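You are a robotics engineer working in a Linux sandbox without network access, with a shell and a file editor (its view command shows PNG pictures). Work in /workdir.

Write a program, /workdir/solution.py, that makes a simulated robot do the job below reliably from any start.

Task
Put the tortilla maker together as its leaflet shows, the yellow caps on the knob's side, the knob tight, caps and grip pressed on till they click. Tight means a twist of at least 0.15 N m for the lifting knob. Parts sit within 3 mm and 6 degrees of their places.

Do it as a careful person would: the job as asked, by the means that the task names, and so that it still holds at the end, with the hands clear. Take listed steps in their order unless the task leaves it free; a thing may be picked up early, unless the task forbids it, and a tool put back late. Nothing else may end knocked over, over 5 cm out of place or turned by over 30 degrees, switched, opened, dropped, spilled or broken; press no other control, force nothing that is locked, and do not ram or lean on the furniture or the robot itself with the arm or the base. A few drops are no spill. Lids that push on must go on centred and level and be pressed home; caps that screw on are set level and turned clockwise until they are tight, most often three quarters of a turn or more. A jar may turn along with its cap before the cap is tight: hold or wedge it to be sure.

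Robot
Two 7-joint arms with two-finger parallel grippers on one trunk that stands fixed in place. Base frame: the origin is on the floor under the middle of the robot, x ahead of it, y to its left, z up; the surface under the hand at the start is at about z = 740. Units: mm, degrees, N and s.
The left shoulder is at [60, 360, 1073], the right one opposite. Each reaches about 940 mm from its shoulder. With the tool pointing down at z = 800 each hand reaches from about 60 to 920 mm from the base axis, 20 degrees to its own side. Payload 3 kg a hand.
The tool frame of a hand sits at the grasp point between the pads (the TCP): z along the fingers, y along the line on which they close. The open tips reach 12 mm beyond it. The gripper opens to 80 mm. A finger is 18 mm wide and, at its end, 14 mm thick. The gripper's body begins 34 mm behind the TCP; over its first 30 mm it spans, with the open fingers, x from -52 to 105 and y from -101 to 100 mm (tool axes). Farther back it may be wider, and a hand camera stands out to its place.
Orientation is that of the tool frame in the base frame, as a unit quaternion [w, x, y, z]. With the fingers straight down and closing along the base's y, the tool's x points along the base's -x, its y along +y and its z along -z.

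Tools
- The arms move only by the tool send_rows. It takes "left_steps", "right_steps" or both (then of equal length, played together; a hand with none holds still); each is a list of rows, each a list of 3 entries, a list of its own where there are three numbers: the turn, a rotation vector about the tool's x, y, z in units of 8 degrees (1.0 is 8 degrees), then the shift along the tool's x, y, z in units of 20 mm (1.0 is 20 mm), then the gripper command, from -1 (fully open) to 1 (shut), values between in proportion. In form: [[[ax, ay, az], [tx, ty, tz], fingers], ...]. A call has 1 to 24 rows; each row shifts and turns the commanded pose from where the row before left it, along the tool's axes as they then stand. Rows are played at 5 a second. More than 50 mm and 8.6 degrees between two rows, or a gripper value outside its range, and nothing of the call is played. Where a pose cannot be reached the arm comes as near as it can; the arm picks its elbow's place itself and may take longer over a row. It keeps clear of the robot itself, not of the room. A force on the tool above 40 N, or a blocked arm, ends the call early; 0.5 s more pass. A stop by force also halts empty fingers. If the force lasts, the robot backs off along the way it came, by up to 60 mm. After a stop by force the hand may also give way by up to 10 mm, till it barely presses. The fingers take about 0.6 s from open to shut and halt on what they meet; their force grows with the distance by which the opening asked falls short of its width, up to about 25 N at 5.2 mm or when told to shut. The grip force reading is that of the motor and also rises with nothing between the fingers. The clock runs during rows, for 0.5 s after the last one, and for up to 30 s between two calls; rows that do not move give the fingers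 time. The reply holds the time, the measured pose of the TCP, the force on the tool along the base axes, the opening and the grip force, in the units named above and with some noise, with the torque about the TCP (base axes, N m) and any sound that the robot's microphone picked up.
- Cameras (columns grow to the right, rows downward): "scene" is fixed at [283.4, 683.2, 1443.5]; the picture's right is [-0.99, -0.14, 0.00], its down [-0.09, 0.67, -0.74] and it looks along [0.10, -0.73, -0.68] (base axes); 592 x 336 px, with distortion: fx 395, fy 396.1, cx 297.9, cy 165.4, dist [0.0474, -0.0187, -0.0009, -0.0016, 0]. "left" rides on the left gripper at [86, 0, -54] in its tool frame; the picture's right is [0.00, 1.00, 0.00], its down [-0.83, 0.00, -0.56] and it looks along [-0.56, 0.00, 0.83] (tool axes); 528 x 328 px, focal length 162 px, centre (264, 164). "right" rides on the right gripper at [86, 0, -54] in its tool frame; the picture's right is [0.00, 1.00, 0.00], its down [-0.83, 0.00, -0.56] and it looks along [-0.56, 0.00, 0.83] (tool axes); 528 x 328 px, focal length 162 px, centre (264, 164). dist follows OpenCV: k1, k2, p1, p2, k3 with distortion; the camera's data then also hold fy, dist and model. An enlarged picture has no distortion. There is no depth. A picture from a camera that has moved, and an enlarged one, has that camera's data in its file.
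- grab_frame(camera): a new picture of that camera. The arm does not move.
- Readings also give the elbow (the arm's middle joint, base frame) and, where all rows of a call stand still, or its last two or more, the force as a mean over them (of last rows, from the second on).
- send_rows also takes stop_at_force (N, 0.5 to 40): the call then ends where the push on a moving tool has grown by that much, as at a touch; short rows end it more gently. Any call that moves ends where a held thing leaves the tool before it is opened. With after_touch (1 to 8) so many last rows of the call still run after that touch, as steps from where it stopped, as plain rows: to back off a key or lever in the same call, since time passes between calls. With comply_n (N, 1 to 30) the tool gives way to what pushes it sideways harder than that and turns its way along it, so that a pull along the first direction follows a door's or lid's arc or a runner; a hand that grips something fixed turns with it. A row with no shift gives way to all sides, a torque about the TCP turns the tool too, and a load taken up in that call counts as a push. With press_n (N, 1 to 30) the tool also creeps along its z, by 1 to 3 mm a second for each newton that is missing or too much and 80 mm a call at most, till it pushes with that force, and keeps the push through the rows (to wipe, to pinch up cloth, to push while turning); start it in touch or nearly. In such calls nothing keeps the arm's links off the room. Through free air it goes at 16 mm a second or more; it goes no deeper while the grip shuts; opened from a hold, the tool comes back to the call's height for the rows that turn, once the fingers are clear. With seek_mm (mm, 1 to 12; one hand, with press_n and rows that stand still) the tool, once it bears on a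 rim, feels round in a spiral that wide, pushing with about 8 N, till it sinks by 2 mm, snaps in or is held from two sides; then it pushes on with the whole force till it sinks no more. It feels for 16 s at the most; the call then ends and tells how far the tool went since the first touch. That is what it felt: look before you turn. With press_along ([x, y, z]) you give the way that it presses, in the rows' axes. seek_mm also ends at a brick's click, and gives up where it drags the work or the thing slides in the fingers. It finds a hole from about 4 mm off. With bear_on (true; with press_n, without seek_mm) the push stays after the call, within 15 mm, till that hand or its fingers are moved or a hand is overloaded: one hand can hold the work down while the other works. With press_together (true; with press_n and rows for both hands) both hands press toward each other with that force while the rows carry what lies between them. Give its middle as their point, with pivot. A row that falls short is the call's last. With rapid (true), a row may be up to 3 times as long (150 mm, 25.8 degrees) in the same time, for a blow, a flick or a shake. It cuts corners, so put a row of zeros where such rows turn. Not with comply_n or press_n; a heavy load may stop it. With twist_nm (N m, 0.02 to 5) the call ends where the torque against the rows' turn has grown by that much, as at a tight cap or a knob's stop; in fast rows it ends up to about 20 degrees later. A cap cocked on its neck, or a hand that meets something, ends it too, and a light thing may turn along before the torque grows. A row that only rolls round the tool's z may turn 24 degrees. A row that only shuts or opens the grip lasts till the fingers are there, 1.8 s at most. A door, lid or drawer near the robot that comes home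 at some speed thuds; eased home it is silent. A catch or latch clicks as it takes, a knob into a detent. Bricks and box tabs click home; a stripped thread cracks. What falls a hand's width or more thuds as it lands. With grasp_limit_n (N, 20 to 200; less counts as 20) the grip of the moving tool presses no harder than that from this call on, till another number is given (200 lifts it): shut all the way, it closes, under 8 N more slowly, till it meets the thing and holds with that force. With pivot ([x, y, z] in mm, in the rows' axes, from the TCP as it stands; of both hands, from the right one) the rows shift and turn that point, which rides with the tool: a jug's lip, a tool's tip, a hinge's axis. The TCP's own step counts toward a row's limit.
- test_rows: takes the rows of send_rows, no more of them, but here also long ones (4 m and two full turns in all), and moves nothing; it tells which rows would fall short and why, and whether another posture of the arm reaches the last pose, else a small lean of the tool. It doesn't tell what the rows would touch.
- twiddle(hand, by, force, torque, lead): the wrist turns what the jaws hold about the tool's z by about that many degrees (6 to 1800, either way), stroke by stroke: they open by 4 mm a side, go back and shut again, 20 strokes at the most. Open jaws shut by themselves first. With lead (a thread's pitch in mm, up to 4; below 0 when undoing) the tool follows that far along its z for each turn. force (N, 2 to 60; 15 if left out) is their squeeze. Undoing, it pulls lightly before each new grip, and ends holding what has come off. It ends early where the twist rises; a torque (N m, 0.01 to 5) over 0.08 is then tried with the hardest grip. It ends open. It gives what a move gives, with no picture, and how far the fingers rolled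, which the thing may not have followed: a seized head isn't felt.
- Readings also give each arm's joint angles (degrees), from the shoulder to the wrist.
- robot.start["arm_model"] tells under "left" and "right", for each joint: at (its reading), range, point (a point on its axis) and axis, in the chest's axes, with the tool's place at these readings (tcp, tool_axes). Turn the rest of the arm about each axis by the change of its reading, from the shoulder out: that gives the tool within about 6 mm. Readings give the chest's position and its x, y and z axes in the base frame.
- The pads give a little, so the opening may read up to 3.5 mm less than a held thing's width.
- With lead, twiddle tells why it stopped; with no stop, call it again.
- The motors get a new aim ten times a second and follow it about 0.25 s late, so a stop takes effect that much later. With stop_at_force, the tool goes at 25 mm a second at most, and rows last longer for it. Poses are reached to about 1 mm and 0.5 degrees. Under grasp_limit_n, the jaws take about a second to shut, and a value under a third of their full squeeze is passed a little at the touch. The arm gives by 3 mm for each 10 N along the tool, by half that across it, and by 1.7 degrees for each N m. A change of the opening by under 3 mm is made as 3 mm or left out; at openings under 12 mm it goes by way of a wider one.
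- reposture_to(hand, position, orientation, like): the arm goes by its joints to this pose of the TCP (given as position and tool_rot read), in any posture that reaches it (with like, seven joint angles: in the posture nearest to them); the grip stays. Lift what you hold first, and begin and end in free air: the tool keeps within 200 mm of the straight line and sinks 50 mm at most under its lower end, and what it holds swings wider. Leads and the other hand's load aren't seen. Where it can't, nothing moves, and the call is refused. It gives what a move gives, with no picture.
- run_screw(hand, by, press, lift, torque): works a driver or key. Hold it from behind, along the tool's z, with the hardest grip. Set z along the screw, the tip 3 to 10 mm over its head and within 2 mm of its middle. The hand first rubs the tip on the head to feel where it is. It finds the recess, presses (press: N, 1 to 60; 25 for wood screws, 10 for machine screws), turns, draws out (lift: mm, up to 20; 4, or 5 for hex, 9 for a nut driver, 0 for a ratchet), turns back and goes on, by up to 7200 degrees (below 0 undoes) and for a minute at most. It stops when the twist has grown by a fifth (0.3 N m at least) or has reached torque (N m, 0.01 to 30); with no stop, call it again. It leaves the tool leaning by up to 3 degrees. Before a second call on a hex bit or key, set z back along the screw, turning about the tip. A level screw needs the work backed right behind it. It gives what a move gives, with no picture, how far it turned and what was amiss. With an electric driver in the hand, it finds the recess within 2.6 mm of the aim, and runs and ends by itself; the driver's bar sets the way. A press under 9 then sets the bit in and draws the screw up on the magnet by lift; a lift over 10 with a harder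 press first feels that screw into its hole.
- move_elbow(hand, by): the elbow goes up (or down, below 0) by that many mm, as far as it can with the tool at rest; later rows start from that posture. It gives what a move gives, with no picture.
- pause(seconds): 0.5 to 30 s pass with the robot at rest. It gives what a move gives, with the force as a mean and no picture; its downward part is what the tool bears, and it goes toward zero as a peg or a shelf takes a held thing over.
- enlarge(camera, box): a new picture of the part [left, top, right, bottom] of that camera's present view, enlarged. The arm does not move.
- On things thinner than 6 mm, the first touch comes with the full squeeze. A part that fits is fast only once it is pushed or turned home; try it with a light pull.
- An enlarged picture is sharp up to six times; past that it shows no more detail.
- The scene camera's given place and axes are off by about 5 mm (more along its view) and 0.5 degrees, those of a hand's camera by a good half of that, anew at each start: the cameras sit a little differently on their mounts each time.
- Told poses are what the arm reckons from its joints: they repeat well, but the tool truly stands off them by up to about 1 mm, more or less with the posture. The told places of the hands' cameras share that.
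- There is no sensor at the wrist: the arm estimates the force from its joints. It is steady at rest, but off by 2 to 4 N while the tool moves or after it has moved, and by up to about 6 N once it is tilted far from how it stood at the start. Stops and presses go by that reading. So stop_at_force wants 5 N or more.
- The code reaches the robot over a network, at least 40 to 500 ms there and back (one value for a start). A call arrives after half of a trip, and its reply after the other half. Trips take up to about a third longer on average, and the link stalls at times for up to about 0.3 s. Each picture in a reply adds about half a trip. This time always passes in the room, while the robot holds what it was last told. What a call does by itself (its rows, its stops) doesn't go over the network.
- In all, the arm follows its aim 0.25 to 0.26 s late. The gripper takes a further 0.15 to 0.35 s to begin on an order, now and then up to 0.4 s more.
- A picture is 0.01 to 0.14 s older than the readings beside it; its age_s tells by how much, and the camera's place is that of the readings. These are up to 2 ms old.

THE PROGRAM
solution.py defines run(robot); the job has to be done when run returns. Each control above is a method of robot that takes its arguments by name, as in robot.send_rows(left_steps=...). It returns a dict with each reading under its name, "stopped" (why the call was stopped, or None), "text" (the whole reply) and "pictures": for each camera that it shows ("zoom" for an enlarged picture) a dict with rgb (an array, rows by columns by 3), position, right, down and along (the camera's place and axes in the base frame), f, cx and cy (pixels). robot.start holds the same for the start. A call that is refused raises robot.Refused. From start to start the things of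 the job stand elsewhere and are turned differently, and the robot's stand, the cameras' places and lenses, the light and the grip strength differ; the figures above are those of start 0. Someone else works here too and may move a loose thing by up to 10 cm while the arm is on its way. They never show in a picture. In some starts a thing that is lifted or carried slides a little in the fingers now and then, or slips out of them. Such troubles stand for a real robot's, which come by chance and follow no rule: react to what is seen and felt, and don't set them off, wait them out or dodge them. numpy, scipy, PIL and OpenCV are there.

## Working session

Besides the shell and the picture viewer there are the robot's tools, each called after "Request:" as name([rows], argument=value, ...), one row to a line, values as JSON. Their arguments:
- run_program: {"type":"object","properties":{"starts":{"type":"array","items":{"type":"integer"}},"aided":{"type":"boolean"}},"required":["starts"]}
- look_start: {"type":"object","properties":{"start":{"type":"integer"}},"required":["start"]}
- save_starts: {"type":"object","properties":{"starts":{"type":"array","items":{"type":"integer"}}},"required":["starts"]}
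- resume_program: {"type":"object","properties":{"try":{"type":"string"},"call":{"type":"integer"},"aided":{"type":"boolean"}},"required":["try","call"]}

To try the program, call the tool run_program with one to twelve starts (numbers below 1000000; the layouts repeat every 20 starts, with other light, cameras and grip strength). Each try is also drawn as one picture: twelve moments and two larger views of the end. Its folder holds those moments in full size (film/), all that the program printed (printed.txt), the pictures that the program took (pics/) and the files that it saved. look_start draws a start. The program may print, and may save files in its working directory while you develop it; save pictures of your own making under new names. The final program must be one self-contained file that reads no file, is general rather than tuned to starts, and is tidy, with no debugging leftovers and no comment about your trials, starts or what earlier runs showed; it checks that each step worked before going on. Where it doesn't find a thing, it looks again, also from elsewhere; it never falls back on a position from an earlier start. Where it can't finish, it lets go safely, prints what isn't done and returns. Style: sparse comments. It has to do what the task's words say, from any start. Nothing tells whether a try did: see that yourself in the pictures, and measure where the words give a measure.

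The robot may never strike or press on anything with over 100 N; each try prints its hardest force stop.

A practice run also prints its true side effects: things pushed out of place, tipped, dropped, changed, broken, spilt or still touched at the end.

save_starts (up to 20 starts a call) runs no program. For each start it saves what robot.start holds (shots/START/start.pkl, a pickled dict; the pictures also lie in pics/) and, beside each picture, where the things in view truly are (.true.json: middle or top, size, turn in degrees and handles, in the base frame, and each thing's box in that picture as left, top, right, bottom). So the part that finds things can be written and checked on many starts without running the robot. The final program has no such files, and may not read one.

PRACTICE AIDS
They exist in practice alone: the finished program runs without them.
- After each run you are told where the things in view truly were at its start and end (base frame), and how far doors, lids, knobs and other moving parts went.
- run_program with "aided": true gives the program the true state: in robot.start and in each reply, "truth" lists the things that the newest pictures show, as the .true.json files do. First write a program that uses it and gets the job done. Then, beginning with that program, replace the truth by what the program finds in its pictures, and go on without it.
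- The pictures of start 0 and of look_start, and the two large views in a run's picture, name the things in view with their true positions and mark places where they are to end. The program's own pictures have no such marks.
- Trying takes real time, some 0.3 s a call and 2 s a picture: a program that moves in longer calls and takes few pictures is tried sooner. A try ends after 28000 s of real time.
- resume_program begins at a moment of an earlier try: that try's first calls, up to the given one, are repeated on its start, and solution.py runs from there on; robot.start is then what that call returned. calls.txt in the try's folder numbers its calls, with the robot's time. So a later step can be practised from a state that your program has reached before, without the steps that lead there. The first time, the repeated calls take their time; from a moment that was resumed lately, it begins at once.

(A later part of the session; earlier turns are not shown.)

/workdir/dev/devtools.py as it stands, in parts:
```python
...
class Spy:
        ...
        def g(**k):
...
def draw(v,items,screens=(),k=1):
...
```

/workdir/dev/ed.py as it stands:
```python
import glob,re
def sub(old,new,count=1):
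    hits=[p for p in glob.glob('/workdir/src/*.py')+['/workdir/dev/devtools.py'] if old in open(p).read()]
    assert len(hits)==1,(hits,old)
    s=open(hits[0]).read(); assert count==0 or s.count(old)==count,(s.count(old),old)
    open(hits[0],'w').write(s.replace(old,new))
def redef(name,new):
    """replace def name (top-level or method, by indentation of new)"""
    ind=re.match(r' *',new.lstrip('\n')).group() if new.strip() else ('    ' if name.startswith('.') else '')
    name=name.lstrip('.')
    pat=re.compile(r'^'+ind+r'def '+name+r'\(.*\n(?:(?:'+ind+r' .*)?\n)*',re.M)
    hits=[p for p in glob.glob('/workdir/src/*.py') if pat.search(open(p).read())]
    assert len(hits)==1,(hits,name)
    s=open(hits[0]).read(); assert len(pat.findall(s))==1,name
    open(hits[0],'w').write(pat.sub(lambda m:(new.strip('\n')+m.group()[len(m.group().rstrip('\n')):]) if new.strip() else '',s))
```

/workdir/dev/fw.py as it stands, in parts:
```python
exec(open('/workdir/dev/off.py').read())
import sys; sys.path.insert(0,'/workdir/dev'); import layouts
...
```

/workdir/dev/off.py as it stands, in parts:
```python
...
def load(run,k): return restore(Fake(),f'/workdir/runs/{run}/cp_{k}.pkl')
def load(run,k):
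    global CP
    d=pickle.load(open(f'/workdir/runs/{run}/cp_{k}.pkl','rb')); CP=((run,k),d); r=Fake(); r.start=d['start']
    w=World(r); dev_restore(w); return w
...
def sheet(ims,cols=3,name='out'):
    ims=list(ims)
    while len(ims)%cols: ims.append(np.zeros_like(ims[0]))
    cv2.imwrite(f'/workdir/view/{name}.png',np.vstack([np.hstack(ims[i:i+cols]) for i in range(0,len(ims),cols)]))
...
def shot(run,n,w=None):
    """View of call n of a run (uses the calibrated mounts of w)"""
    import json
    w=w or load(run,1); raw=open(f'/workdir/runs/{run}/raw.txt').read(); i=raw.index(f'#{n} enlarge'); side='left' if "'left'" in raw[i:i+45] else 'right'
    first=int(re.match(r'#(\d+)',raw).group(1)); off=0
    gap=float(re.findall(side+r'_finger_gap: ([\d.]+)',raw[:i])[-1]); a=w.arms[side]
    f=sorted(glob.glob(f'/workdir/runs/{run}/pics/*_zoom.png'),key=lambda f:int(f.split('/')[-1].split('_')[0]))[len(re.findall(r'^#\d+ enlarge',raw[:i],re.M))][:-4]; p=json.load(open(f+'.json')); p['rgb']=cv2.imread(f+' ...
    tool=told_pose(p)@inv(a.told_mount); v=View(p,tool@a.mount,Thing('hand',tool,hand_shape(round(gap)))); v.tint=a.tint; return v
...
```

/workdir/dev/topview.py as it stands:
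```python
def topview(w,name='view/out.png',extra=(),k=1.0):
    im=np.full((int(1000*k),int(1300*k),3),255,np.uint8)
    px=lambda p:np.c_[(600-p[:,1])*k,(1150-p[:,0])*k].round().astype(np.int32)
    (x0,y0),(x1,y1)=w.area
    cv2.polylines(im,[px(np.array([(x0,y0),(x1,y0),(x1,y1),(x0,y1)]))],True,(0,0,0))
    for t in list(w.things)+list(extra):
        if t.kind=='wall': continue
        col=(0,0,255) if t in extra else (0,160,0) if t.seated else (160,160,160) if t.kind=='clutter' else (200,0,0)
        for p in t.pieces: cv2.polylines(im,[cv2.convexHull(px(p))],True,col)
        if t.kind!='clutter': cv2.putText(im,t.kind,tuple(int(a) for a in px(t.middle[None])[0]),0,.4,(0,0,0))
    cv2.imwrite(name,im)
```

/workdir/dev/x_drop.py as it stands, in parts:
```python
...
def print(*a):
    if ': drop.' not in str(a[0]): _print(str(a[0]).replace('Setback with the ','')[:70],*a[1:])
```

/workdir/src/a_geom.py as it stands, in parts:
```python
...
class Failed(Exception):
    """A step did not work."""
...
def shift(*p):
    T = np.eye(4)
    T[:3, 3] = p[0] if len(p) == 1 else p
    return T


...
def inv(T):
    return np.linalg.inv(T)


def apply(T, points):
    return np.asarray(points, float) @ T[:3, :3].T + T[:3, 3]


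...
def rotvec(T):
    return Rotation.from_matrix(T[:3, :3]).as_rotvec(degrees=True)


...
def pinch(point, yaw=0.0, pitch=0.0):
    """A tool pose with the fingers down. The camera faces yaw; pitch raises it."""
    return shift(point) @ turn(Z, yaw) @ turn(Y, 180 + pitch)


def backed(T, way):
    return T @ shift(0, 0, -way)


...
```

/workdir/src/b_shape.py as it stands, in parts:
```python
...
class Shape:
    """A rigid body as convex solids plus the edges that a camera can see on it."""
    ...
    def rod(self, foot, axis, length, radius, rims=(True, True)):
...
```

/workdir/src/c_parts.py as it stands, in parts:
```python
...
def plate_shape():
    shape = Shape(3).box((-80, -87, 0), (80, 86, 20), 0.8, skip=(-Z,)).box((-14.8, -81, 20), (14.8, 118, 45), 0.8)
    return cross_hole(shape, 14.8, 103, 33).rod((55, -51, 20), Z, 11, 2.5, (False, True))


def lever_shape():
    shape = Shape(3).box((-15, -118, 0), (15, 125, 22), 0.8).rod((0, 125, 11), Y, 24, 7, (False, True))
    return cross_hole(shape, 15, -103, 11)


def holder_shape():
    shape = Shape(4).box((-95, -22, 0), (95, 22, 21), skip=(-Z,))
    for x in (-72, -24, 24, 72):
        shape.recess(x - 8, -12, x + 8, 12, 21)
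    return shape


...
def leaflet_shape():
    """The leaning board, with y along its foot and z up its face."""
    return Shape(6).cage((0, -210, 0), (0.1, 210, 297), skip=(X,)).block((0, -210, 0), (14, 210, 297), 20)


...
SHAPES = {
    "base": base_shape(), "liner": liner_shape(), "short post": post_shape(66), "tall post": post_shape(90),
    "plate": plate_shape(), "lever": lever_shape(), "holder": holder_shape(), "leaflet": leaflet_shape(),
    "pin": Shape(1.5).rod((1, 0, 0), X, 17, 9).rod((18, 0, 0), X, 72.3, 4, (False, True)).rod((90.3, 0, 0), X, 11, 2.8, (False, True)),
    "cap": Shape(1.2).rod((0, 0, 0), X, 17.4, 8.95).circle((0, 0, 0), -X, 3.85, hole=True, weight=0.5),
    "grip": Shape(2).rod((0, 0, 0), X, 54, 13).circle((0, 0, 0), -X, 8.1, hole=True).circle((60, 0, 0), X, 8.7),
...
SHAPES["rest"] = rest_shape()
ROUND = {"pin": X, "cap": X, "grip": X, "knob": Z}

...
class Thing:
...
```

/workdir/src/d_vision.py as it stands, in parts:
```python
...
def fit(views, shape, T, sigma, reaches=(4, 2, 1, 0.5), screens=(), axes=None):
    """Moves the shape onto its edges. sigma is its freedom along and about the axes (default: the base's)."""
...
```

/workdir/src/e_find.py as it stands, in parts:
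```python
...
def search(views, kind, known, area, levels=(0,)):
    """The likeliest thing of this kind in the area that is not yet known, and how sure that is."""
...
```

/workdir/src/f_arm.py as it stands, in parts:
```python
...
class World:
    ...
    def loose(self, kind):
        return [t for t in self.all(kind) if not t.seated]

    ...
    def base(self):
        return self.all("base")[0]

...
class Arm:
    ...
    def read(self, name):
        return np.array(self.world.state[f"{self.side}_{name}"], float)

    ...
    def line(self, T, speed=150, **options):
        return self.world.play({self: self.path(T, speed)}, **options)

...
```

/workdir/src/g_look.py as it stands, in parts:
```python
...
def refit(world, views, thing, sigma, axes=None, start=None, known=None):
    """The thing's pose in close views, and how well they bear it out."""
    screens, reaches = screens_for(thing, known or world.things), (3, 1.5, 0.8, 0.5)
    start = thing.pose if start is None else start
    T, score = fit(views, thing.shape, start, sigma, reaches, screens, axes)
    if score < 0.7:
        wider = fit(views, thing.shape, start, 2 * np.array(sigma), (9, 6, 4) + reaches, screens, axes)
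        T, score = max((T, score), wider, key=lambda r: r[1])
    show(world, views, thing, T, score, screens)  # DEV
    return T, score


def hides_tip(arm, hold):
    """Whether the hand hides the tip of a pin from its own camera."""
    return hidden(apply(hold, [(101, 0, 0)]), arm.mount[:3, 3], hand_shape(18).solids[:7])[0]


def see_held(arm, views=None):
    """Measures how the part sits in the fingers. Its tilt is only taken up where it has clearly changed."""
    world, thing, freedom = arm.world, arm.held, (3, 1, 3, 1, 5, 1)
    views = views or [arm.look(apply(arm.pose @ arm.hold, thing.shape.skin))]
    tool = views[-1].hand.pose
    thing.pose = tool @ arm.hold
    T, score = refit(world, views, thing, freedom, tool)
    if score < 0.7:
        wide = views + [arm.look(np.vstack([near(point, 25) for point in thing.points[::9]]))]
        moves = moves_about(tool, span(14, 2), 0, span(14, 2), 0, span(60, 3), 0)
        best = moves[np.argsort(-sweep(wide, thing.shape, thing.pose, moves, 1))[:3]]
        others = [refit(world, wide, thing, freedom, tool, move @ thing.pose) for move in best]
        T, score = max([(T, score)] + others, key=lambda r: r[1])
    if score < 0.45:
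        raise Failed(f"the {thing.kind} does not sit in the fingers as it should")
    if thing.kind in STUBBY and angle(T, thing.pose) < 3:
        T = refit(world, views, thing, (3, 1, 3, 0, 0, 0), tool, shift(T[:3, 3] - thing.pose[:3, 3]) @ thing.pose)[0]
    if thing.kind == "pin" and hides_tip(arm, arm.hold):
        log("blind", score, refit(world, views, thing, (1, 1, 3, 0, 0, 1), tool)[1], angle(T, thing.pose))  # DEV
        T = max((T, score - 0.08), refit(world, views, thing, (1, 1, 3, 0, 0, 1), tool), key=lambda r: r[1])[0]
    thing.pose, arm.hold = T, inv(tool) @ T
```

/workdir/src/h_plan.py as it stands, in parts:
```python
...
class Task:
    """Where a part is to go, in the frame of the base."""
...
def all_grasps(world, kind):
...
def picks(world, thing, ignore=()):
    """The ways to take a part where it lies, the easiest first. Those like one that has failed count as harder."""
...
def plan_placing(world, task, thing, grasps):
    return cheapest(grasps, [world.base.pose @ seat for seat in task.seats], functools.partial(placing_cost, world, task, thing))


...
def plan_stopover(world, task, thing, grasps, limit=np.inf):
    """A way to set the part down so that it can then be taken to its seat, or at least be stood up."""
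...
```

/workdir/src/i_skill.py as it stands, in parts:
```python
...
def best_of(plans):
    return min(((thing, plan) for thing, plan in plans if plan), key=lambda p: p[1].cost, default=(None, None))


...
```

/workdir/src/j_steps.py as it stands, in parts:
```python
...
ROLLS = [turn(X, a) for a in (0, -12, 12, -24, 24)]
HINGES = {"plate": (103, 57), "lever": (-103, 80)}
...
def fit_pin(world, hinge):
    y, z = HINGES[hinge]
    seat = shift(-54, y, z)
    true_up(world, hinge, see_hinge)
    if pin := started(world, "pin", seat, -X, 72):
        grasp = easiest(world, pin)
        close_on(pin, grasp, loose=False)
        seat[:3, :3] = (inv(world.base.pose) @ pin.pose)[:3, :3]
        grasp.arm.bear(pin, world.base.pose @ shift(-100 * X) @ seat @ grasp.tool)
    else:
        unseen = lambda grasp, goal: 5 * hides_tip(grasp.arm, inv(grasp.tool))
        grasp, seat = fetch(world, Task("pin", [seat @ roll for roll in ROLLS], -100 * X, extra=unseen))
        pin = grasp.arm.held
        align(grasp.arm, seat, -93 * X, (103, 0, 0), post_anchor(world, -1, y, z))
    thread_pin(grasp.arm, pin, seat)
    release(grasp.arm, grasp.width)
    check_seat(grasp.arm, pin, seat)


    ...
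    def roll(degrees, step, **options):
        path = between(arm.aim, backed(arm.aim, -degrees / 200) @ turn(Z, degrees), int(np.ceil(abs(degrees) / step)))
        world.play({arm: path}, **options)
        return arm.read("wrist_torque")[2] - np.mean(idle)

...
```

View /workdir/view/out.png

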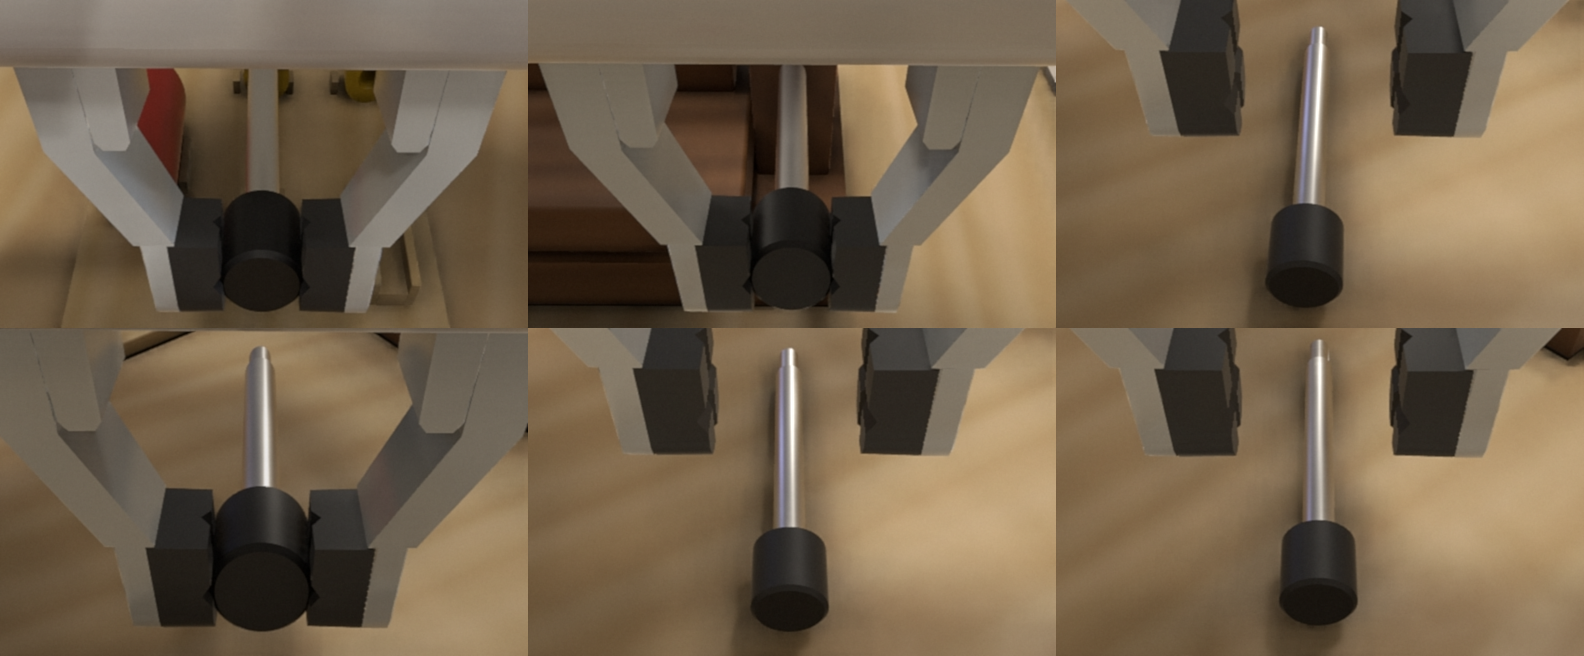

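```bash
cd /workdir && cat src/b_shape.py | sed -n 1,134p
```

```text
# ---------------------------------------------------------------- shapes

class Shape:
    """A rigid body as convex solids plus the edges that a camera can see on it."""

    def __init__(self, step=3.0):
        self.step = step
        self.edges = np.zeros((0, 15))  # point, tangent, two face normals, radius, dark side, weight
        self.solids = []
        self.pieces = []
        self.skin = np.zeros((0, 3))

    def solid(self, planes, points):
        self.solids.append(planes)
        self.pieces.append(points)
        self.skin = np.vstack(self.pieces)
        self.lo, self.hi = self.skin.min(0), self.skin.max(0)
        self.middle, self.size = (self.lo + self.hi) / 2, np.linalg.norm(self.hi - self.lo)
        self.is_large = self.size > 150
        return self

    def add(self, points, tangents, n1, n2, radius=0.0, dark=0, weight=1.0):
        cols = [np.broadcast_to(a, points.shape) for a in (points, tangents, n1, n2, (radius, dark, weight))]
        self.edges = np.vstack([self.edges, np.hstack(cols)])
        return self

    def line(self, a, b, n1, n2, radius=0.0, dark=0, weight=1.0):
        a, b = np.array(a, float), np.array(b, float)
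        count = max(1, round(np.linalg.norm(b - a) / self.step) - 1)
        points = a + np.outer((np.arange(count) + 1) / (count + 1), b - a)
        return self.add(points, unit(b - a), n1, n2, radius, dark, weight)

    def block(self, lo, hi, spacing=9.0):
        lo, hi = np.minimum(lo, hi), np.maximum(lo, hi)
        axes = [np.linspace(a, b, int(np.ceil((b - a) / spacing)) + 1) for a, b in zip(lo, hi)]
        grid = np.stack(np.meshgrid(*axes), -1).reshape(-1, 3)
        return self.solid(np.c_[np.vstack([np.eye(3), -np.eye(3)]), np.r_[-hi, lo]],
                          grid[((grid == lo) | (grid == hi)).any(1)])

    def cage(self, lo, hi, radius=0.0, skip=()):
        """The edges of a block, but for those of the faces whose normals are in skip."""
        middle, half = np.add(lo, hi) / 2, np.subtract(hi, lo) / 2
        for k, s, t in itertools.product(range(3), (-1, 1), (-1, 1)):
            along, n1, n2 = np.eye(3)[k], s * np.eye(3)[k - 1], t * np.eye(3)[k - 2]
            if not any(max(n1 @ n, n2 @ n) > 0.5 for n in skip):
                c = middle + (n1 + n2) * (half - radius)
                self.line(c - along * half, c + along * half, n1, n2, radius)
        return self

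    def box(self, lo, hi, radius=0.0, skip=()):
        return self.cage(lo, hi, radius, skip).block(lo, hi)

    def sheet(self, lo, hi, sides):
        """A thin block, of whose two close edges on each side only the outer one counts."""
        middle, half = np.add(lo, hi) / 2, np.subtract(hi, lo) / 2
        for side, s in itertools.product(sides, (-1, 1)):
            c, along, facing = middle + (side + s * Z) * half, np.cross(Z, side) * half, 0.12 * Z - s * side
            self.line(c - along, c + along, facing, facing)
        return self.block(lo, hi)

    def recess(self, x0, y0, x1, y1, z, weight=1.0):
        corners = np.array([(x0, y0, z), (x1, y0, z), (x1, y1, z), (x0, y1, z)], float)
        for a, b in zip(corners, np.roll(corners, -1, 0)):
            self.line(a, b, Z, Z, dark=1, weight=weight)
        return self

    def circle(self, centre, normal, radius, hole=False, weight=1.0):
        count = max(16, round(2 * np.pi * radius / self.step))
        a = (np.arange(count) + 0.5) * 2 * np.pi / count
        u = np.roll(normal, 1)
        out = np.outer(np.cos(a), u) + np.outer(np.sin(a), np.cross(normal, u))
        return self.add(np.array(centre) + radius * out, np.cross(normal, out), normal,
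                        normal if hole else out, dark=int(hole), weight=weight)

    def rod(self, foot, axis, length, radius, rims=(True, True)):
        foot = np.array(foot, float)
        ends = (foot, foot + axis * length)
        self.line(*ends, 0 * X, 0 * X, radius).line(*ends[::-1], 0 * X, 0 * X, radius)
        for end, sign, shown in zip(ends, (-1, 1), rims):
            if shown:
                self.circle(end, sign * axis, radius)
        a = np.arange(12) * np.pi / 6
        u = np.roll(axis, 1)
        out = np.outer(np.cos(a), u) + np.outer(np.sin(a), np.cross(axis, u))
        planes = np.c_[np.vstack([out, axis, -axis]), np.r_[-out @ foot - 0.97 * radius, -axis @ ends[1], axis @ foot]]
        rings = [foot + axis * s + radius * out for s in np.linspace(0, length, int(length / 9) + 2)]
        return self.solid(planes, np.vstack(rings))

    def join(self, other, T, solid=True):
        vectors = [other.edges[:, k:k + 3] @ T[:3, :3].T for k in (3, 6, 9)]
        self.edges = np.vstack([self.edges, np.hstack([apply(T, other.edges[:, :3]), *vectors, other.edges[:, 12:]])])
        for planes, points in zip(other.placed(T), other.pieces) if solid else ():
            self.solid(planes, apply(T, points))
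        return self

    def placed(self, T):
        back = inv(T)
        return [planes @ back for planes in self.solids]

    def seen_from(self, eye):
        """Rows of the edges that face the eye, and their points on the outline."""
        point, tangent, n1, n2 = (self.edges[:, k:k + 3] for k in (0, 3, 6, 9))
        view = unit(eye - point)
        f1, f2 = np.sum(n1 * view, 1), np.sum(n2 * view, 1)
        curved = ~n1.any(1)
        across = unit(np.cross(tangent, view))
        across *= np.where(curved | (np.sum(across * (n1 + n2), 1) > 0), 1, -1)[:, None]
        out = np.where((np.minimum(f1, f2) > 0.02)[:, None], unit(n1 + n2), across)
        point = point + out * self.edges[:, 12:13]
        rows = np.flatnonzero((curved | (np.maximum(f1, f2) > 0.12)) & (np.abs(np.sum(tangent * view, 1)) < 0.97))
        rows = rows[~hidden(point[rows], eye, self.solids, -0.5)]
        return rows, point[rows]


def hidden(points, eye, solids, margin=0.0):
    """Which points have one of the solids between them and the eye."""
    out = np.zeros(len(points), bool)
    for planes in solids:
        a = points @ planes[:, :3].T + planes[:, 3] - margin
        b = planes[:, :3] @ eye + planes[:, 3] - margin
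        t = a / np.where(a == b, 1e-9, a - b)
        enter = np.where(a > 0, np.where(b > 0, 2, t), 0).max(1)
        leave = np.where((a <= 0) & (b > 0), t, 1).min(1)
        out |= enter < leave
    return out


def clearances(points, solids):
    out = np.full(len(points), 1e3)
    for planes in solids:
        out = np.minimum(out, (planes[:, :3] @ points.T + planes[:, 3:]).max(0))
    return out
```

```bash
cd /workdir && nproc && cat > /tmp/b.py <<'E'
exec(open('dev/off.py').read())
import sys
run=sys.argv[1]
for cp,hinge in ((9,'plate'),(13,'lever')):
    try: w=load(run,cp)
    except Exception as e: print(run,cp,'no',type(e).__name__); continue
    y,z=HINGES[hinge]; seat=shift(-54,y,z); out=[]
    for c in (5,25):
        task=Task("pin",[seat@roll for roll in ROLLS],-100*X,extra=lambda g,goal:c*hides_tip(g.arm,inv(g.tool)))
        options={t:picks(w,t) for t in w.loose('pin')}
        thing,grasp=best_of((t,plan_placing(w,task,t,g)) for t,g in options.items())
        limit=grasp.cost-3 if grasp else np.inf
        moved,move=best_of((t,plan_stopover(w,task,t,g,limit)) for t,g in options.items() if g and limit>10)
        sighted=[p for g in all_grasps(w,'pin') if not hides_tip(g.arm,inv(g.tool)) and (p:=plan_placing(w,task,w.loose('pin')[0],[g]))]
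        out.append((grasp and (round(grasp.cost,1),'BLIND' if hides_tip(grasp.arm,inv(grasp.tool)) else ''),move and round(move.cost,1)))
    if 'BLIND' in str(out) or not out[0][0]: print(run,hinge,str(out).replace('np.float64',''),'sighted seat cost',round(min([p.cost for p in sighted],default=99),1))
E
time (for r in 041_start103 041_start118 042_start105 042_start123 044_start138 044_start143 048_start217 049_start223 059_start245 059_start243; do echo $r; done | xargs -P 4 -n 1 python3 /tmp/b.py)
```

```text
2
042_start105 lever [(((11.7), 'BLIND'), None), (((31.7), 'BLIND'), (10.6))] sighted seat cost 1.8
041_start103 lever [(((13.7), 'BLIND'), (10.4)), (((33.7), 'BLIND'), (10.4))] sighted seat cost 2.3
042_start123 lever [(((13.7), 'BLIND'), (10.4)), (((33.7), 'BLIND'), (10.4))] sighted seat cost 2.3
044_start138 lever [(((11.7), 'BLIND'), None), (((31.7), 'BLIND'), (9.4))] sighted seat cost 1.8
044_start143 lever [(((13.7), 'BLIND'), (10.3)), (((33.7), 'BLIND'), (10.3))] sighted seat cost 2.2
059_start245 lever [(((11.6), 'BLIND'), None), (((31.6), 'BLIND'), (9.2))] sighted seat cost 1.9
048_start217 lever [(((13.7), 'BLIND'), (9.8)), (((33.7), 'BLIND'), (9.8))] sighted seat cost 2.0
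049_start223 lever [(((13.8), 'BLIND'), None), (((33.8), 'BLIND'), (11.1))] sighted seat cost 3.6
059_start243 lever [(((13.8), 'BLIND'), (10.4)), (((33.8), 'BLIND'), (10.4))] sighted seat cost 3.3
real	2m10.743s
user	4m12.369s
sys	0m0.589s
```

```bash
cd /workdir && cat > /tmp/a.py <<'E'
exec(open('dev/off.py').read())
run='059_start245'
w=load(run,13)
arm=w.arms['right']
base_edges=SHAPES['pin'].edges.copy()
shaft=(~base_edges[:,6:9].any(1))&(base_edges[:,12]==4)
ims=[]
for n in (888,982,1054,390):
    try: v=shot(run,n,w)
    except ValueError: print('no',n); continue
    tool=v.hand.pose
    for wt in (1,0.3,0.15):
        SHAPES['pin'].edges=base_edges.copy(); SHAPES['pin'].edges[shaft,14]=wt
        pin=Thing('pin',tool@inv(backed(pinch((7,0,0),0,0),6)))
        o=[]
        for st in (np.eye(4),shift(-10,0,6)):
            T,s=refit(w,[v],pin,(3,1,3,1,5,1),tool,start=tool@st@inv(tool)@pin.pose,known=[pin])
            H=inv(tool)@T
            o.append((round(s,2),H[:3,3].round(1),apply(H,101*X).round(1)))
            if wt==1: ims.append(draw(v,[(pin.shape,T)],[],1))
        print(n,wt,*o)
sheet(ims,2)
E
python3 /tmp/a.py; grep "^105[0-9]\|^39[0-9]" runs/059_start245/calls.txt | grep enlarge
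```

```text
888 1 (0.63, array([6.1, 0. , 5.7]), array([-94.9,  -0.3,   5.4])) (0.57, array([ 3.6, -0.3,  7.4]), array([-97.4,  -0.2,   9.6]))
888 0.3 (0.74, array([ 6.1, -0. ,  5.7]), array([-94.9,   0.5,   5.3])) (0.66, array([ 5.8, -0.1,  5.9]), array([-95.2,   1.4,   6.6]))
888 0.15 (0.81, array([ 6.1, -0. ,  5.7]), array([-94.9,   0.5,   5.3])) (0.78, array([ 5.8, -0.1,  5.8]), array([-95.1,   1.4,   6.2]))
982 1 (0.62, array([ 6.5, -0. ,  7.5]), array([-94.5,   0.1,   7.4])) (0.64, array([ 4.2, -0.9,  9.2]), array([-96.8,   0.5,   8. ]))
982 0.3 (0.7, array([ 6.5, -0.1,  7.5]), array([-94.5,   1.1,   7.2])) (0.7, array([ 6.5, -0.1,  7.5]), array([-94.5,   1.1,   7.2]))
982 0.15 (0.77, array([ 6.5, -0.1,  7.5]), array([-94.5,   1.1,   7.2])) (0.76, array([ 6.4, -0.2,  7.5]), array([-94.6,   1.8,   8. ]))
1054 1 (0.8, array([7. , 0.1, 7.4]), array([-94. ,  -1.1,   6.6])) (0.82, array([6.3, 0.1, 7.8]), array([-94.6,  -1.1,   9.1]))
1054 0.3 (0.87, array([7. , 0.1, 7.4]), array([-94. ,  -1.1,   6.6])) (0.87, array([6.9, 0.1, 7.5]), array([-94.1,  -1.1,   6.6]))
1054 0.15 (0.89, array([7. , 0.1, 7.4]), array([-93.9,  -1.1,   6.6])) (0.9, array([6.9, 0.1, 7.5]), array([-94.1,  -1.1,   6.6]))
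390 1 (0.94, array([ 6. , -0. ,  6.3]), array([-95. ,   0.7,   6.1])) (0.93, array([ 5.8, -0. ,  6.5]), array([-95.2,   0.7,   6.1]))
390 0.3 (0.91, array([ 6. , -0. ,  6.4]), array([-95. ,   0.7,   6.1])) (0.91, array([ 5.8, -0. ,  6.5]), array([-95.2,   0.7,   6.2]))
390 0.15 (0.9, array([ 6. , -0. ,  6.4]), array([-95. ,   0.7,   6.1])) (0.91, array([ 5.8, -0. ,  6.5]), array([-95.2,   0.7,   6.2]))
390 541.1 s enlarge
394 548.4 s enlarge
395 548.7 s enlarge
396 548.9 s enlarge
399 551.3 s enlarge
1054 1276.4 s enlarge
1058 1280.9 s enlarge
1059 1281.2 s enlarge
```

View /workdir/view/out.png

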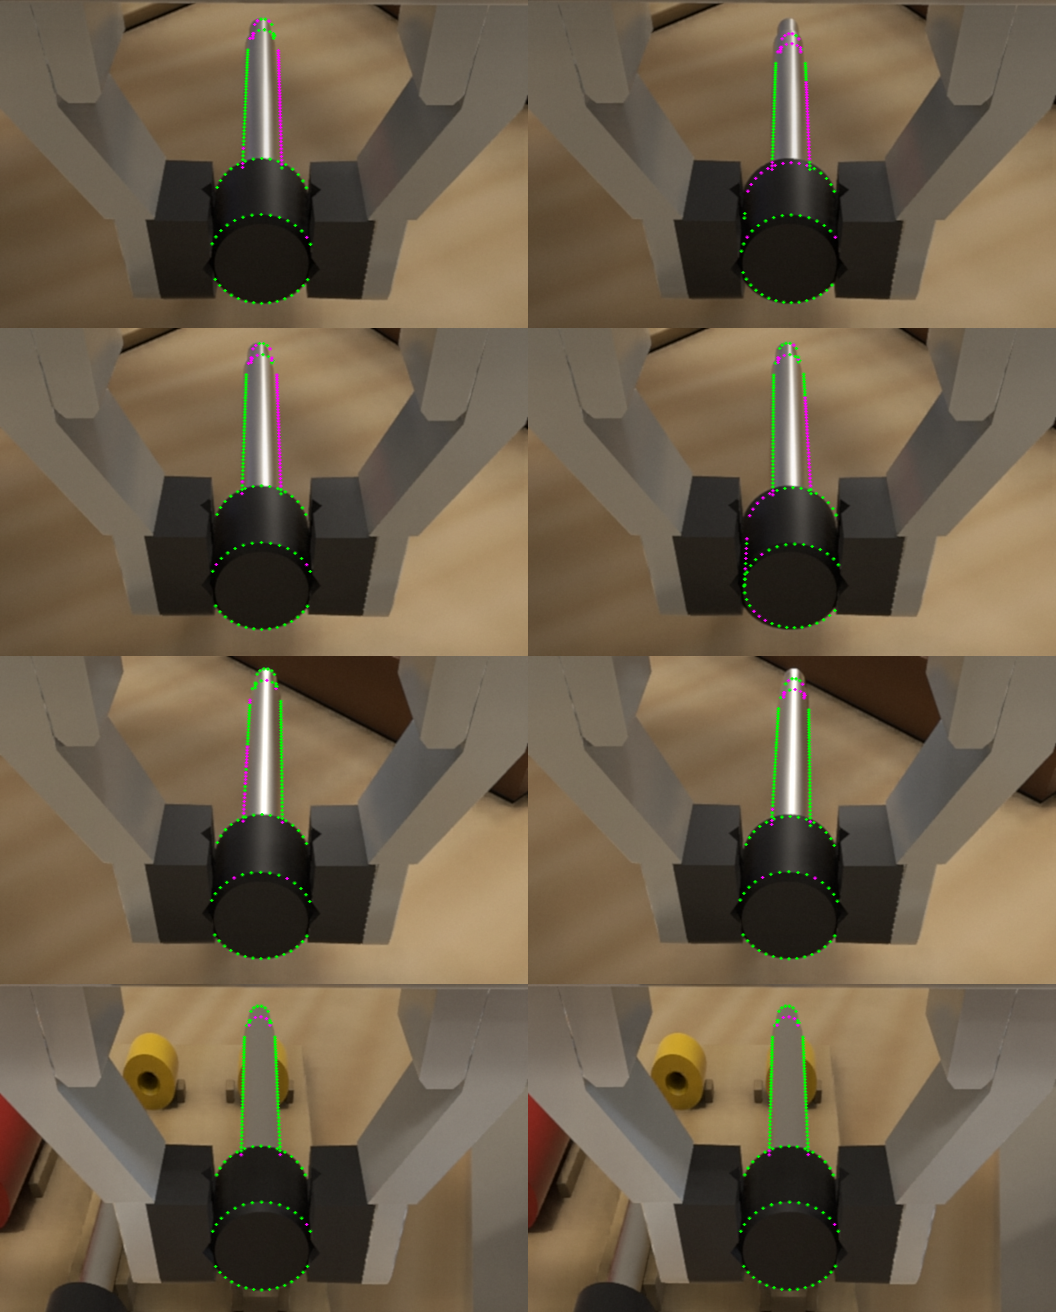

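```bash
cd /workdir && cat > /tmp/e.py <<'E'
from ed import *
sub('''    def rod(self, foot, axis, length, radius, rims=(True, True)):''','''    def rod(self, foot, axis, length, radius, rims=(True, True), weight=1.0):''')
sub('''        self.line(*ends, 0 * X, 0 * X, radius).line(*ends[::-1], 0 * X, 0 * X, radius)
''','''        for flank in (ends, ends[::-1]):
            self.line(*flank, 0 * X, 0 * X, radius, weight=weight)
''')
sub('''def holder_shape():''','''def pin_shape(shaft_weight=1.0):
    shape = Shape(1.5).rod((1, 0, 0), X, 17, 9).rod((18, 0, 0), X, 72.3, 4, (False, True), shaft_weight)
    return shape.rod((90.3, 0, 0), X, 11, 2.8, (False, True))


def holder_shape():''')
sub('''    "plate": plate_shape(), "lever": lever_shape(), "holder": holder_shape(), "leaflet": leaflet_shape(),
    "pin": Shape(1.5).rod((1, 0, 0), X, 17, 9).rod((18, 0, 0), X, 72.3, 4, (False, True)).rod((90.3, 0, 0), X, 11, 2.8, (False, True)),
''','''    "plate": plate_shape(), "lever": lever_shape(), "pin": pin_shape(), "holder": holder_shape(), "leaflet": leaflet_shape(),
''')
sub('''ROUND = {"pin"''','''CLOSE_UP = {"pin": pin_shape(0.3)}  # from close by, the glint on the shaft outshines its edges
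ROUND = {"pin"''')
sub('''    start = thing.pose if start is None else start
    T, score = fit(views, thing.shape, start, sigma, reaches, screens, axes)
    if score < 0.7:
        wider = fit(views, thing.shape, start,''','''    shape, start = CLOSE_UP.get(thing.kind, thing.shape), thing.pose if start is None else start
    T, score = fit(views, shape, start, sigma, reaches, screens, axes)
    if score < 0.7:
        wider = fit(views, shape, start,''')
sub('''        T, score = max([(T, score)] + others, key=lambda r: r[1])
    if score < 0.45:
        raise Failed(f"the {thing.kind} does not sit''','''        T, score = max([(T, score)] + others, key=lambda r: r[1] + 0.04 * (r[0] is T))
    if score < 0.45:
        raise Failed(f"the {thing.kind} does not sit''')
sub("unseen = lambda grasp, goal: 5 * hides_tip","unseen = lambda grasp, goal: 25 * hides_tip")
E
PYTHONPATH=dev python3 /tmp/e.py; grep -n "liner\|advance\|FAILED\|mount" runs/059_start248/log.txt | cut -c1-190 | head -50
```

```text
2:[7 4s r6] mount left [ 1.22  0.3  -0.05  0.17 -0.53  0.17  0.    0.    0.    0.    0.    0.  ] 0.82 None []
3:[14 8s r11] mount right [ 0.24 -0.1   0.19 -0.09 -0.09  0.08  0.    0.    0.    0.    0.    0.  ] 1.00 None []
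6:[77 65s r64] mount left [-0.51 -0.56  0.27 -0.33  0.24 -0.07 -1.02  1.76 -0.43 -0.    0.    0.03] 0.96 [746.78 -75.4  739.07] [0.98, 0.98, 1.0, 0.99, 1.0, 0.99, 0.95, 0.96]
7:[90 85s r80] mount right [-0.09 -0.02  0.01 -0.01  0.04 -0.01 -0.89  1.44 -0.61  0.    0.   -0.01] 1.00 [746.46 -75.53 738.89] [0.97, 0.97, 0.99, 0.99, 0.96, 0.95, 0.99, 0.98]
11:[90 85s r86] found ['liner'] liner [ 813.31 -341.96  751.27] 0.91
22:[90 85s r159] take liner right [ 813.31 -341.96  750.35] 2.61 [-127.28  127.28    0.  ]
23:[95 121s r177] inspect liner [(0.95, 205)] [-0.21  0.13  0.  ] 0.30
24:[97 124s r179] advance [  0.   0. -25.] moved [ -0.2   0.2 -25.5] left -0.50 [-1.  -0.4  0.6] False
26:[106 130s r188] align liner daim [ -0.71  -0.25 -15.65] 0.14 hold [ 0.69 94.61 16.98] base [746.1  -75.78 738.84] [  0.03  -0.02 -89.4 ]
27:[110 132s r191] align liner daim [ 0.77  0.24 -0.27] 0.28 hold [ 0.66 94.62 16.99] base [746.48 -75.46 738.75] [  0.02   0.11 -89.25]
29:[112 135s r194] advance [-0.  -0.  -9.5] moved [ 0.  -0.1 -4.8] left 4.70 [-0.5 -0.8  1.7] True
31:[114 137s r197] advance [-0.  -0.  -4.7] moved [-0.1  0.   0. ] left 4.70 [-0.5 -0.9  2. ] True
33:[116 139s r200] advance [-0.  -0.  -4.7] moved [-0.2 -0.1  0. ] left 4.70 [-0.9 -0.8  2.4] True
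35:[118 141s r203] advance [-0.  -0.  -4.7] moved [ 0.  -0.1  0. ] left 4.70 [-1.3 -0.5  2. ] True
37:[120 143s r206] advance [-0.  -0.  -4.7] moved [-0.1 -0.3  0. ] left 4.70 [-1.7 -0.7  1.4] True
39:[122 145s r209] advance [-0.  -0.  -4.7] moved [-0.1 -0.1  0. ] left 4.70 [-1.6 -2.2  1.8] True
41:[124 147s r211] advance [-0.  -0.  -4.7] moved [ 0.  -0.5  0. ] left 4.70 [-2.  -1.9  1.6] True
43:[126 149s r214] advance [-0.  -0.  -4.7] moved [ 0.1 -0.5  0. ] left 4.70 [-1.7 -2.1  2.5] True
45:[128 151s r218] advance [-0.  -0.  -4.7] moved [-0.2 -0.1  0. ] left 4.70 [-2.2 -0.9  1.5] True
47:[130 153s r221] advance [-0.  -0.  -4.7] moved [-0.1 -0.1  0. ] left 4.70 [-1.6 -0.6  1.6] True
49:[132 156s r225] advance [-0.  -0.  -4.7] moved [-0.1 -0.2  0. ] left 4.70 [-0.1 -1.2  1.5] True
51:[134 158s r228] advance [-0.  -0.  -4.7] moved [-0.1 -0.1  0. ] left 4.70 [-1.2 -1.2  1.4] True
53:[136 160s r231] advance [-0.  -0.  -4.7] moved [ 0.  -0.5  0. ] left 4.70 [-1.1 -1.4  0.6] True
55:[138 162s r234] advance [-0.  -0.  -4.7] moved [-0.2  0.   0. ] left 4.70 [-2.  -1.  -0.7] True
56:[138 162s r234] FAILED Failed('the liner does not go down into its place') 
61:    File "solution.py", line 1932, in fit_liner
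66:  <run_path>.Failed: the liner does not go down into its place
69:[147 174s r249] advance [-0.  -0.  -7.5] moved [ 0.4  0.3 -6.2] left 1.30 [-2.1 -0.1  3.6] False
71:[201 215s r289] take liner right [ 826.3  -273.69  751.  ] 2.59 [-127.28  127.28    0.  ]
72:[206 221s r294] inspect liner [(0.93, 205)] [ 0.37 -0.23 -0.64] 0.40
73:[208 224s r295] advance [ -0.  -0. -25.] moved [ -0.2   0.  -25.2] left -0.20 [-0.4 -0.7  1.6] False
75:[217 232s r306] align liner daim [ -1.14   0.11 -14.81] 0.18 hold [ 0.42 94.35 16.42] base [746.2  -75.78 738.78] [  0.01  -0.04 -89.43]
76:[221 234s r310] align liner daim [ 0.5   0.35 -0.14] 0.25 hold [ 0.4  94.31 16.46] base [746.38 -75.38 738.84] [  0.08   0.05 -89.26]
78:[223 237s r313] advance [-0.  -0.  -9.5] moved [-0.2  0.6 -4.6] left 4.90 [ 0.  -0.4  1.2] True
80:[225 239s r317] advance [-0.  -0.  -4.9] moved [-0.1 -0.1  0. ] left 4.90 [-0.3  0.   1.3] True
82:[227 241s r320] advance [-0.  -0.  -4.9] moved [-0.1  0.   0. ] left 4.90 [-0.4 -0.5  1.2] True
84:[229 243s r324] advance [-0.  -0.  -4.9] moved [-0.2  0.1  0. ] left 4.90 [-0.8 -1.1  1.2] True
86:[231 245s r327] advance [-0.  -0.  -4.9] moved [ 0.  -0.1  0. ] left 4.90 [-0.6 -0.3  1.1] True
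88:[233 247s r330] advance [-0.  -0.  -4.9] moved [-0.2  0.4  0. ] left 4.90 [-0.7 -1.6  1.3] True
90:[235 249s r334] advance [-0.  -0.  -4.9] moved [-0.1 -0.2  0. ] left 4.90 [-1.5 -0.4  1.4] True
92:[237 251s r337] advance [-0.  -0.  -4.9] moved [0. 0. 0.] left 4.90 [-0.5 -0.1  1.6] True
94:[239 254s r342] advance [-0.  -0.  -4.9] moved [-0.2  0.2  0. ] left 4.90 [-1.3 -1.1  1.2] True
96:[241 256s r346] advance [-0.  -0.  -4.9] moved [ 0.4 -0.1  0. ] left 4.90 [-0.8  0.5  1.2] True
98:[243 258s r349] advance [-0.  -0.  -4.9] moved [-0.1  0.1  0. ] left 4.90 [-0.8 -0.4  1.6] True
100:[245 260s r353] advance [-0.  -0.  -4.9] moved [-0.2 -0.1  0. ] left 4.90 [-2.  -2.6  2.5] True
102:[247 262s r357] advance [-0.  -0.  -4.9] moved [0.  0.1 0. ] left 4.90 [-1.4 -0.9  2.5] True
104:[249 265s r361] advance [-0.  -0.  -4.9] moved [-0.4  0.   0. ] left 4.90 [-1.5 -1.1  3.1] True
105:[249 265s r361] FAILED Failed('the liner does not go down into its place') 
110:    File "solution.py", line 1932, in fit_liner
115:  <run_path>.Failed: the liner does not go down into its place
```

```bash
cd /workdir && grep -n "align liner\|FAILED\|check liner" runs/059_start248/log.txt | cut -c1-190 | tail -12; cat > /tmp/a.py <<'E'
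exec(open('dev/off.py').read())
import re,sys
def poses(run):
    raw=open(f'runs/{run}/raw.txt').read(); out={}
    for blk in re.split(r'^#',raw,flags=re.M)[1:]:
        n=int(blk.split()[0])
        for s in ('left','right'):
            p=re.search(s+r'_position: (\[.*?\])',blk); q=re.search(s+r'_tool_rot: (\[.*?\])',blk)
            if p and q:
                T=shift(eval(p.group(1))); T[:3,:3]=Rotation.from_quat(np.roll(eval(q.group(1)),-1)).as_matrix(); out[n,s]=T
    return out
run='059_start248'; P=poses(run)
for f,rng in (('f138',range(111,139,3)),('f249',range(222,250,5))):
    w=load(run,f); a=w.arms['right']
    for n in rng:
        R=inv(w.base.pose)@P[n,'right']@a.hold
        print(n,R[:3,3].round(2),apply(R,80*X).round(2),rotvec(R).round(2))
E
python3 /tmp/a.py; grep -A12 "CHECKPOINT f4" runs/059_start248/log.txt | tail -8 | cut -c1-170;  grep -B12 "check liner" runs/059_start248/log.txt | grep -v "> send" | cut -c1-170
```

```text
76:[221 234s r310] align liner daim [ 0.5   0.35 -0.14] 0.25 hold [ 0.4  94.31 16.46] base [746.38 -75.38 738.84] [  0.08   0.05 -89.26]
105:[249 265s r361] FAILED Failed('the liner does not go down into its place') 
124:[327 330s r430] align liner daim [ -0.75   0.03 -14.89] 0.23 hold [ 0.19 94.58 17.02] base [746.47 -76.01 738.73] [  0.03  -0.05 -89.39]
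125:[331 332s r433] align liner daim [ 0.18  0.2  -0.26] 0.32 hold [ 0.17 94.66 17.12] base [746.3  -75.66 738.63] [  0.03   0.06 -89.23]
154:[359 362s r480] FAILED Failed('the liner does not go down into its place') 
179:[370 373s r495] FAILED Failed('the right hand is caught (stopped in row 2 (right hand): the force on the tool passed its limit at 40 N (the readings are from after the stop) 
205:[441 430s r553] align liner daim [ -1.17   0.01 -14.37] 0.26 hold [ 0.67 94.42 16.52] base [746.43 -75.88 738.92] [ -0.02  -0.03 -89.39]
206:[445 432s r556] align liner daim [ 0.38 -0.03 -0.13] 0.24 hold [ 0.72 94.35 16.46] base [746.43 -75.95 738.98] [  0.04  -0.02 -89.22]
235:[473 462s r609] FAILED Failed('the liner does not go down into its place') 
254:[551 529s r684] align liner daim [ -0.91   0.   -15.01] 0.20 hold [ 0.53 94.58 16.77] base [746.24 -75.91 738.61] [ -0.04  -0.05 -89.28]
255:[555 532s r687] align liner daim [ 0.07 -0.02 -0.08] 0.23 hold [ 0.52 94.61 16.83] base [746.18 -75.78 738.8 ] [  0.05   0.06 -89.2 ]
262:[572 548s r713] check liner 0.99 [-0.68 -0.61  0.22] [ 0.04 -0.09  0.22]
111 [ 0.01  0.79 30.02] [80.01  0.44 30.1 ] [ 0.26 -0.06 -0.25]
114 [ 0.11  0.69 25.22] [80.11  0.35 25.3 ] [ 0.26 -0.06 -0.25]
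117 [-0.48  1.1  25.42] [79.52  0.75 25.5 ] [ 0.26 -0.06 -0.25]
120 [ 0.52  1.19 25.22] [80.52  0.84 25.31] [ 0.26 -0.06 -0.25]
123 [-0.57  1.61 25.52] [79.43  1.42 25.6 ] [ 0.26 -0.06 -0.13]
126 [-1.04 -0.19 25.7 ] [78.96  0.11 25.46] [0.15 0.17 0.21]
129 [-0.83  0.81 25.8 ] [79.17  1.11 25.57] [0.15 0.17 0.21]
132 [-2.75 -0.66 25.9 ] [77.25 -0.37 25.66] [0.15 0.17 0.21]
135 [-1.17  0.42 25.89] [78.83  0.71 25.49] [0.15 0.28 0.21]
138 [-4.13  0.56 25.6 ] [75.87  0.85 25.36] [0.15 0.17 0.21]
222 [ 0.49  0.52 29.97] [80.49  0.27 30.12] [-0.15 -0.11 -0.18]
227 [ 0.99  0.04 25.17] [80.99 -0.2  25.32] [-0.04 -0.11 -0.18]
232 [ 0.5   0.56 25.27] [80.5   0.47 25.42] [-0.04 -0.11 -0.06]
237 [ 1.    0.34 25.47] [80.99  0.1  25.62] [-0.04 -0.11 -0.18]
242 [ 0.69 -0.44 25.17] [80.69 -0.53 25.32] [-0.04 -0.11 -0.06]
247 [ 1.2   0.83 25.27] [81.2   0.42 25.42] [-0.04 -0.11 -0.29]
[542 522s r674] advance [  0.   0. -25.] moved [  0.4  -0.1 -24.6] left 0.40 [-0.5  0.3  1.8] False
[543 524s r675] closed 6.80 25.9 [-0.4 -0.1  2.8]
[551 529s r684] align liner daim [ -0.91   0.   -15.01] 0.20 hold [ 0.53 94.58 16.77] base [746.24 -75.91 738.61] [ -0.04  -0.05 -89.28]
[555 532s r687] align liner daim [ 0.07 -0.02 -0.08] 0.23 hold [ 0.52 94.61 16.83] base [746.18 -75.78 738.8 ] [  0.05   0.06 -89.2 ]
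[557 534s r690]   > send_rows stopped in row 6 (right hand): the force on the tool changed by as much as was asked;  now lies on the row's line, as far along as
[557 534s r690] advance [-0.  -0.  -9.5] moved [ 0.2 -0.4 -4.4] left 5.10 [0.7 0.6 1.7] True
[559 536s r694]   > send_rows stopped in row 3 (right hand): the force on the tool changed by as much as was asked;  now lies on the row's line, as far along as
[559 536s r694] advance [-0.  -0.  -5.1] moved [-0.1  0.   0. ] left 5.10 [0.3 0.7 1.4] True
[536 513s r667] take liner right [ 826.52 -274.05  750.67] 2.58 [-127.28  127.28    0.  ]
[540 520s r672] inspect liner [(0.99, 205)] [-0.05 -0.01 -0.25] 0.48
[542 522s r674] advance [  0.   0. -25.] moved [  0.4  -0.1 -24.6] left 0.40 [-0.5  0.3  1.8] False
[543 524s r675] closed 6.80 25.9 [-0.4 -0.1  2.8]
[551 529s r684] align liner daim [ -0.91   0.   -15.01] 0.20 hold [ 0.53 94.58 16.77] base [746.24 -75.91 738.61] [ -0.04  -0.05 -89.28]
[555 532s r687] align liner daim [ 0.07 -0.02 -0.08] 0.23 hold [ 0.52 94.61 16.83] base [746.18 -75.78 738.8 ] [  0.05   0.06 -89.2 ]
[557 534s r690] advance [-0.  -0.  -9.5] moved [ 0.2 -0.4 -4.4] left 5.10 [0.7 0.6 1.7] True
[559 536s r694] advance [-0.  -0.  -5.1] moved [-0.1  0.   0. ] left 5.10 [0.3 0.7 1.4] True
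[561 538s r696] advance [-0.  -0.  -5.1] moved [ 0.  -0.1 -3.6] left 1.50 [ 0.  -0.7  3. ] False
[572 548s r713] check liner 0.99 [-0.68 -0.61  0.22] [ 0.04 -0.09  0.22]
```

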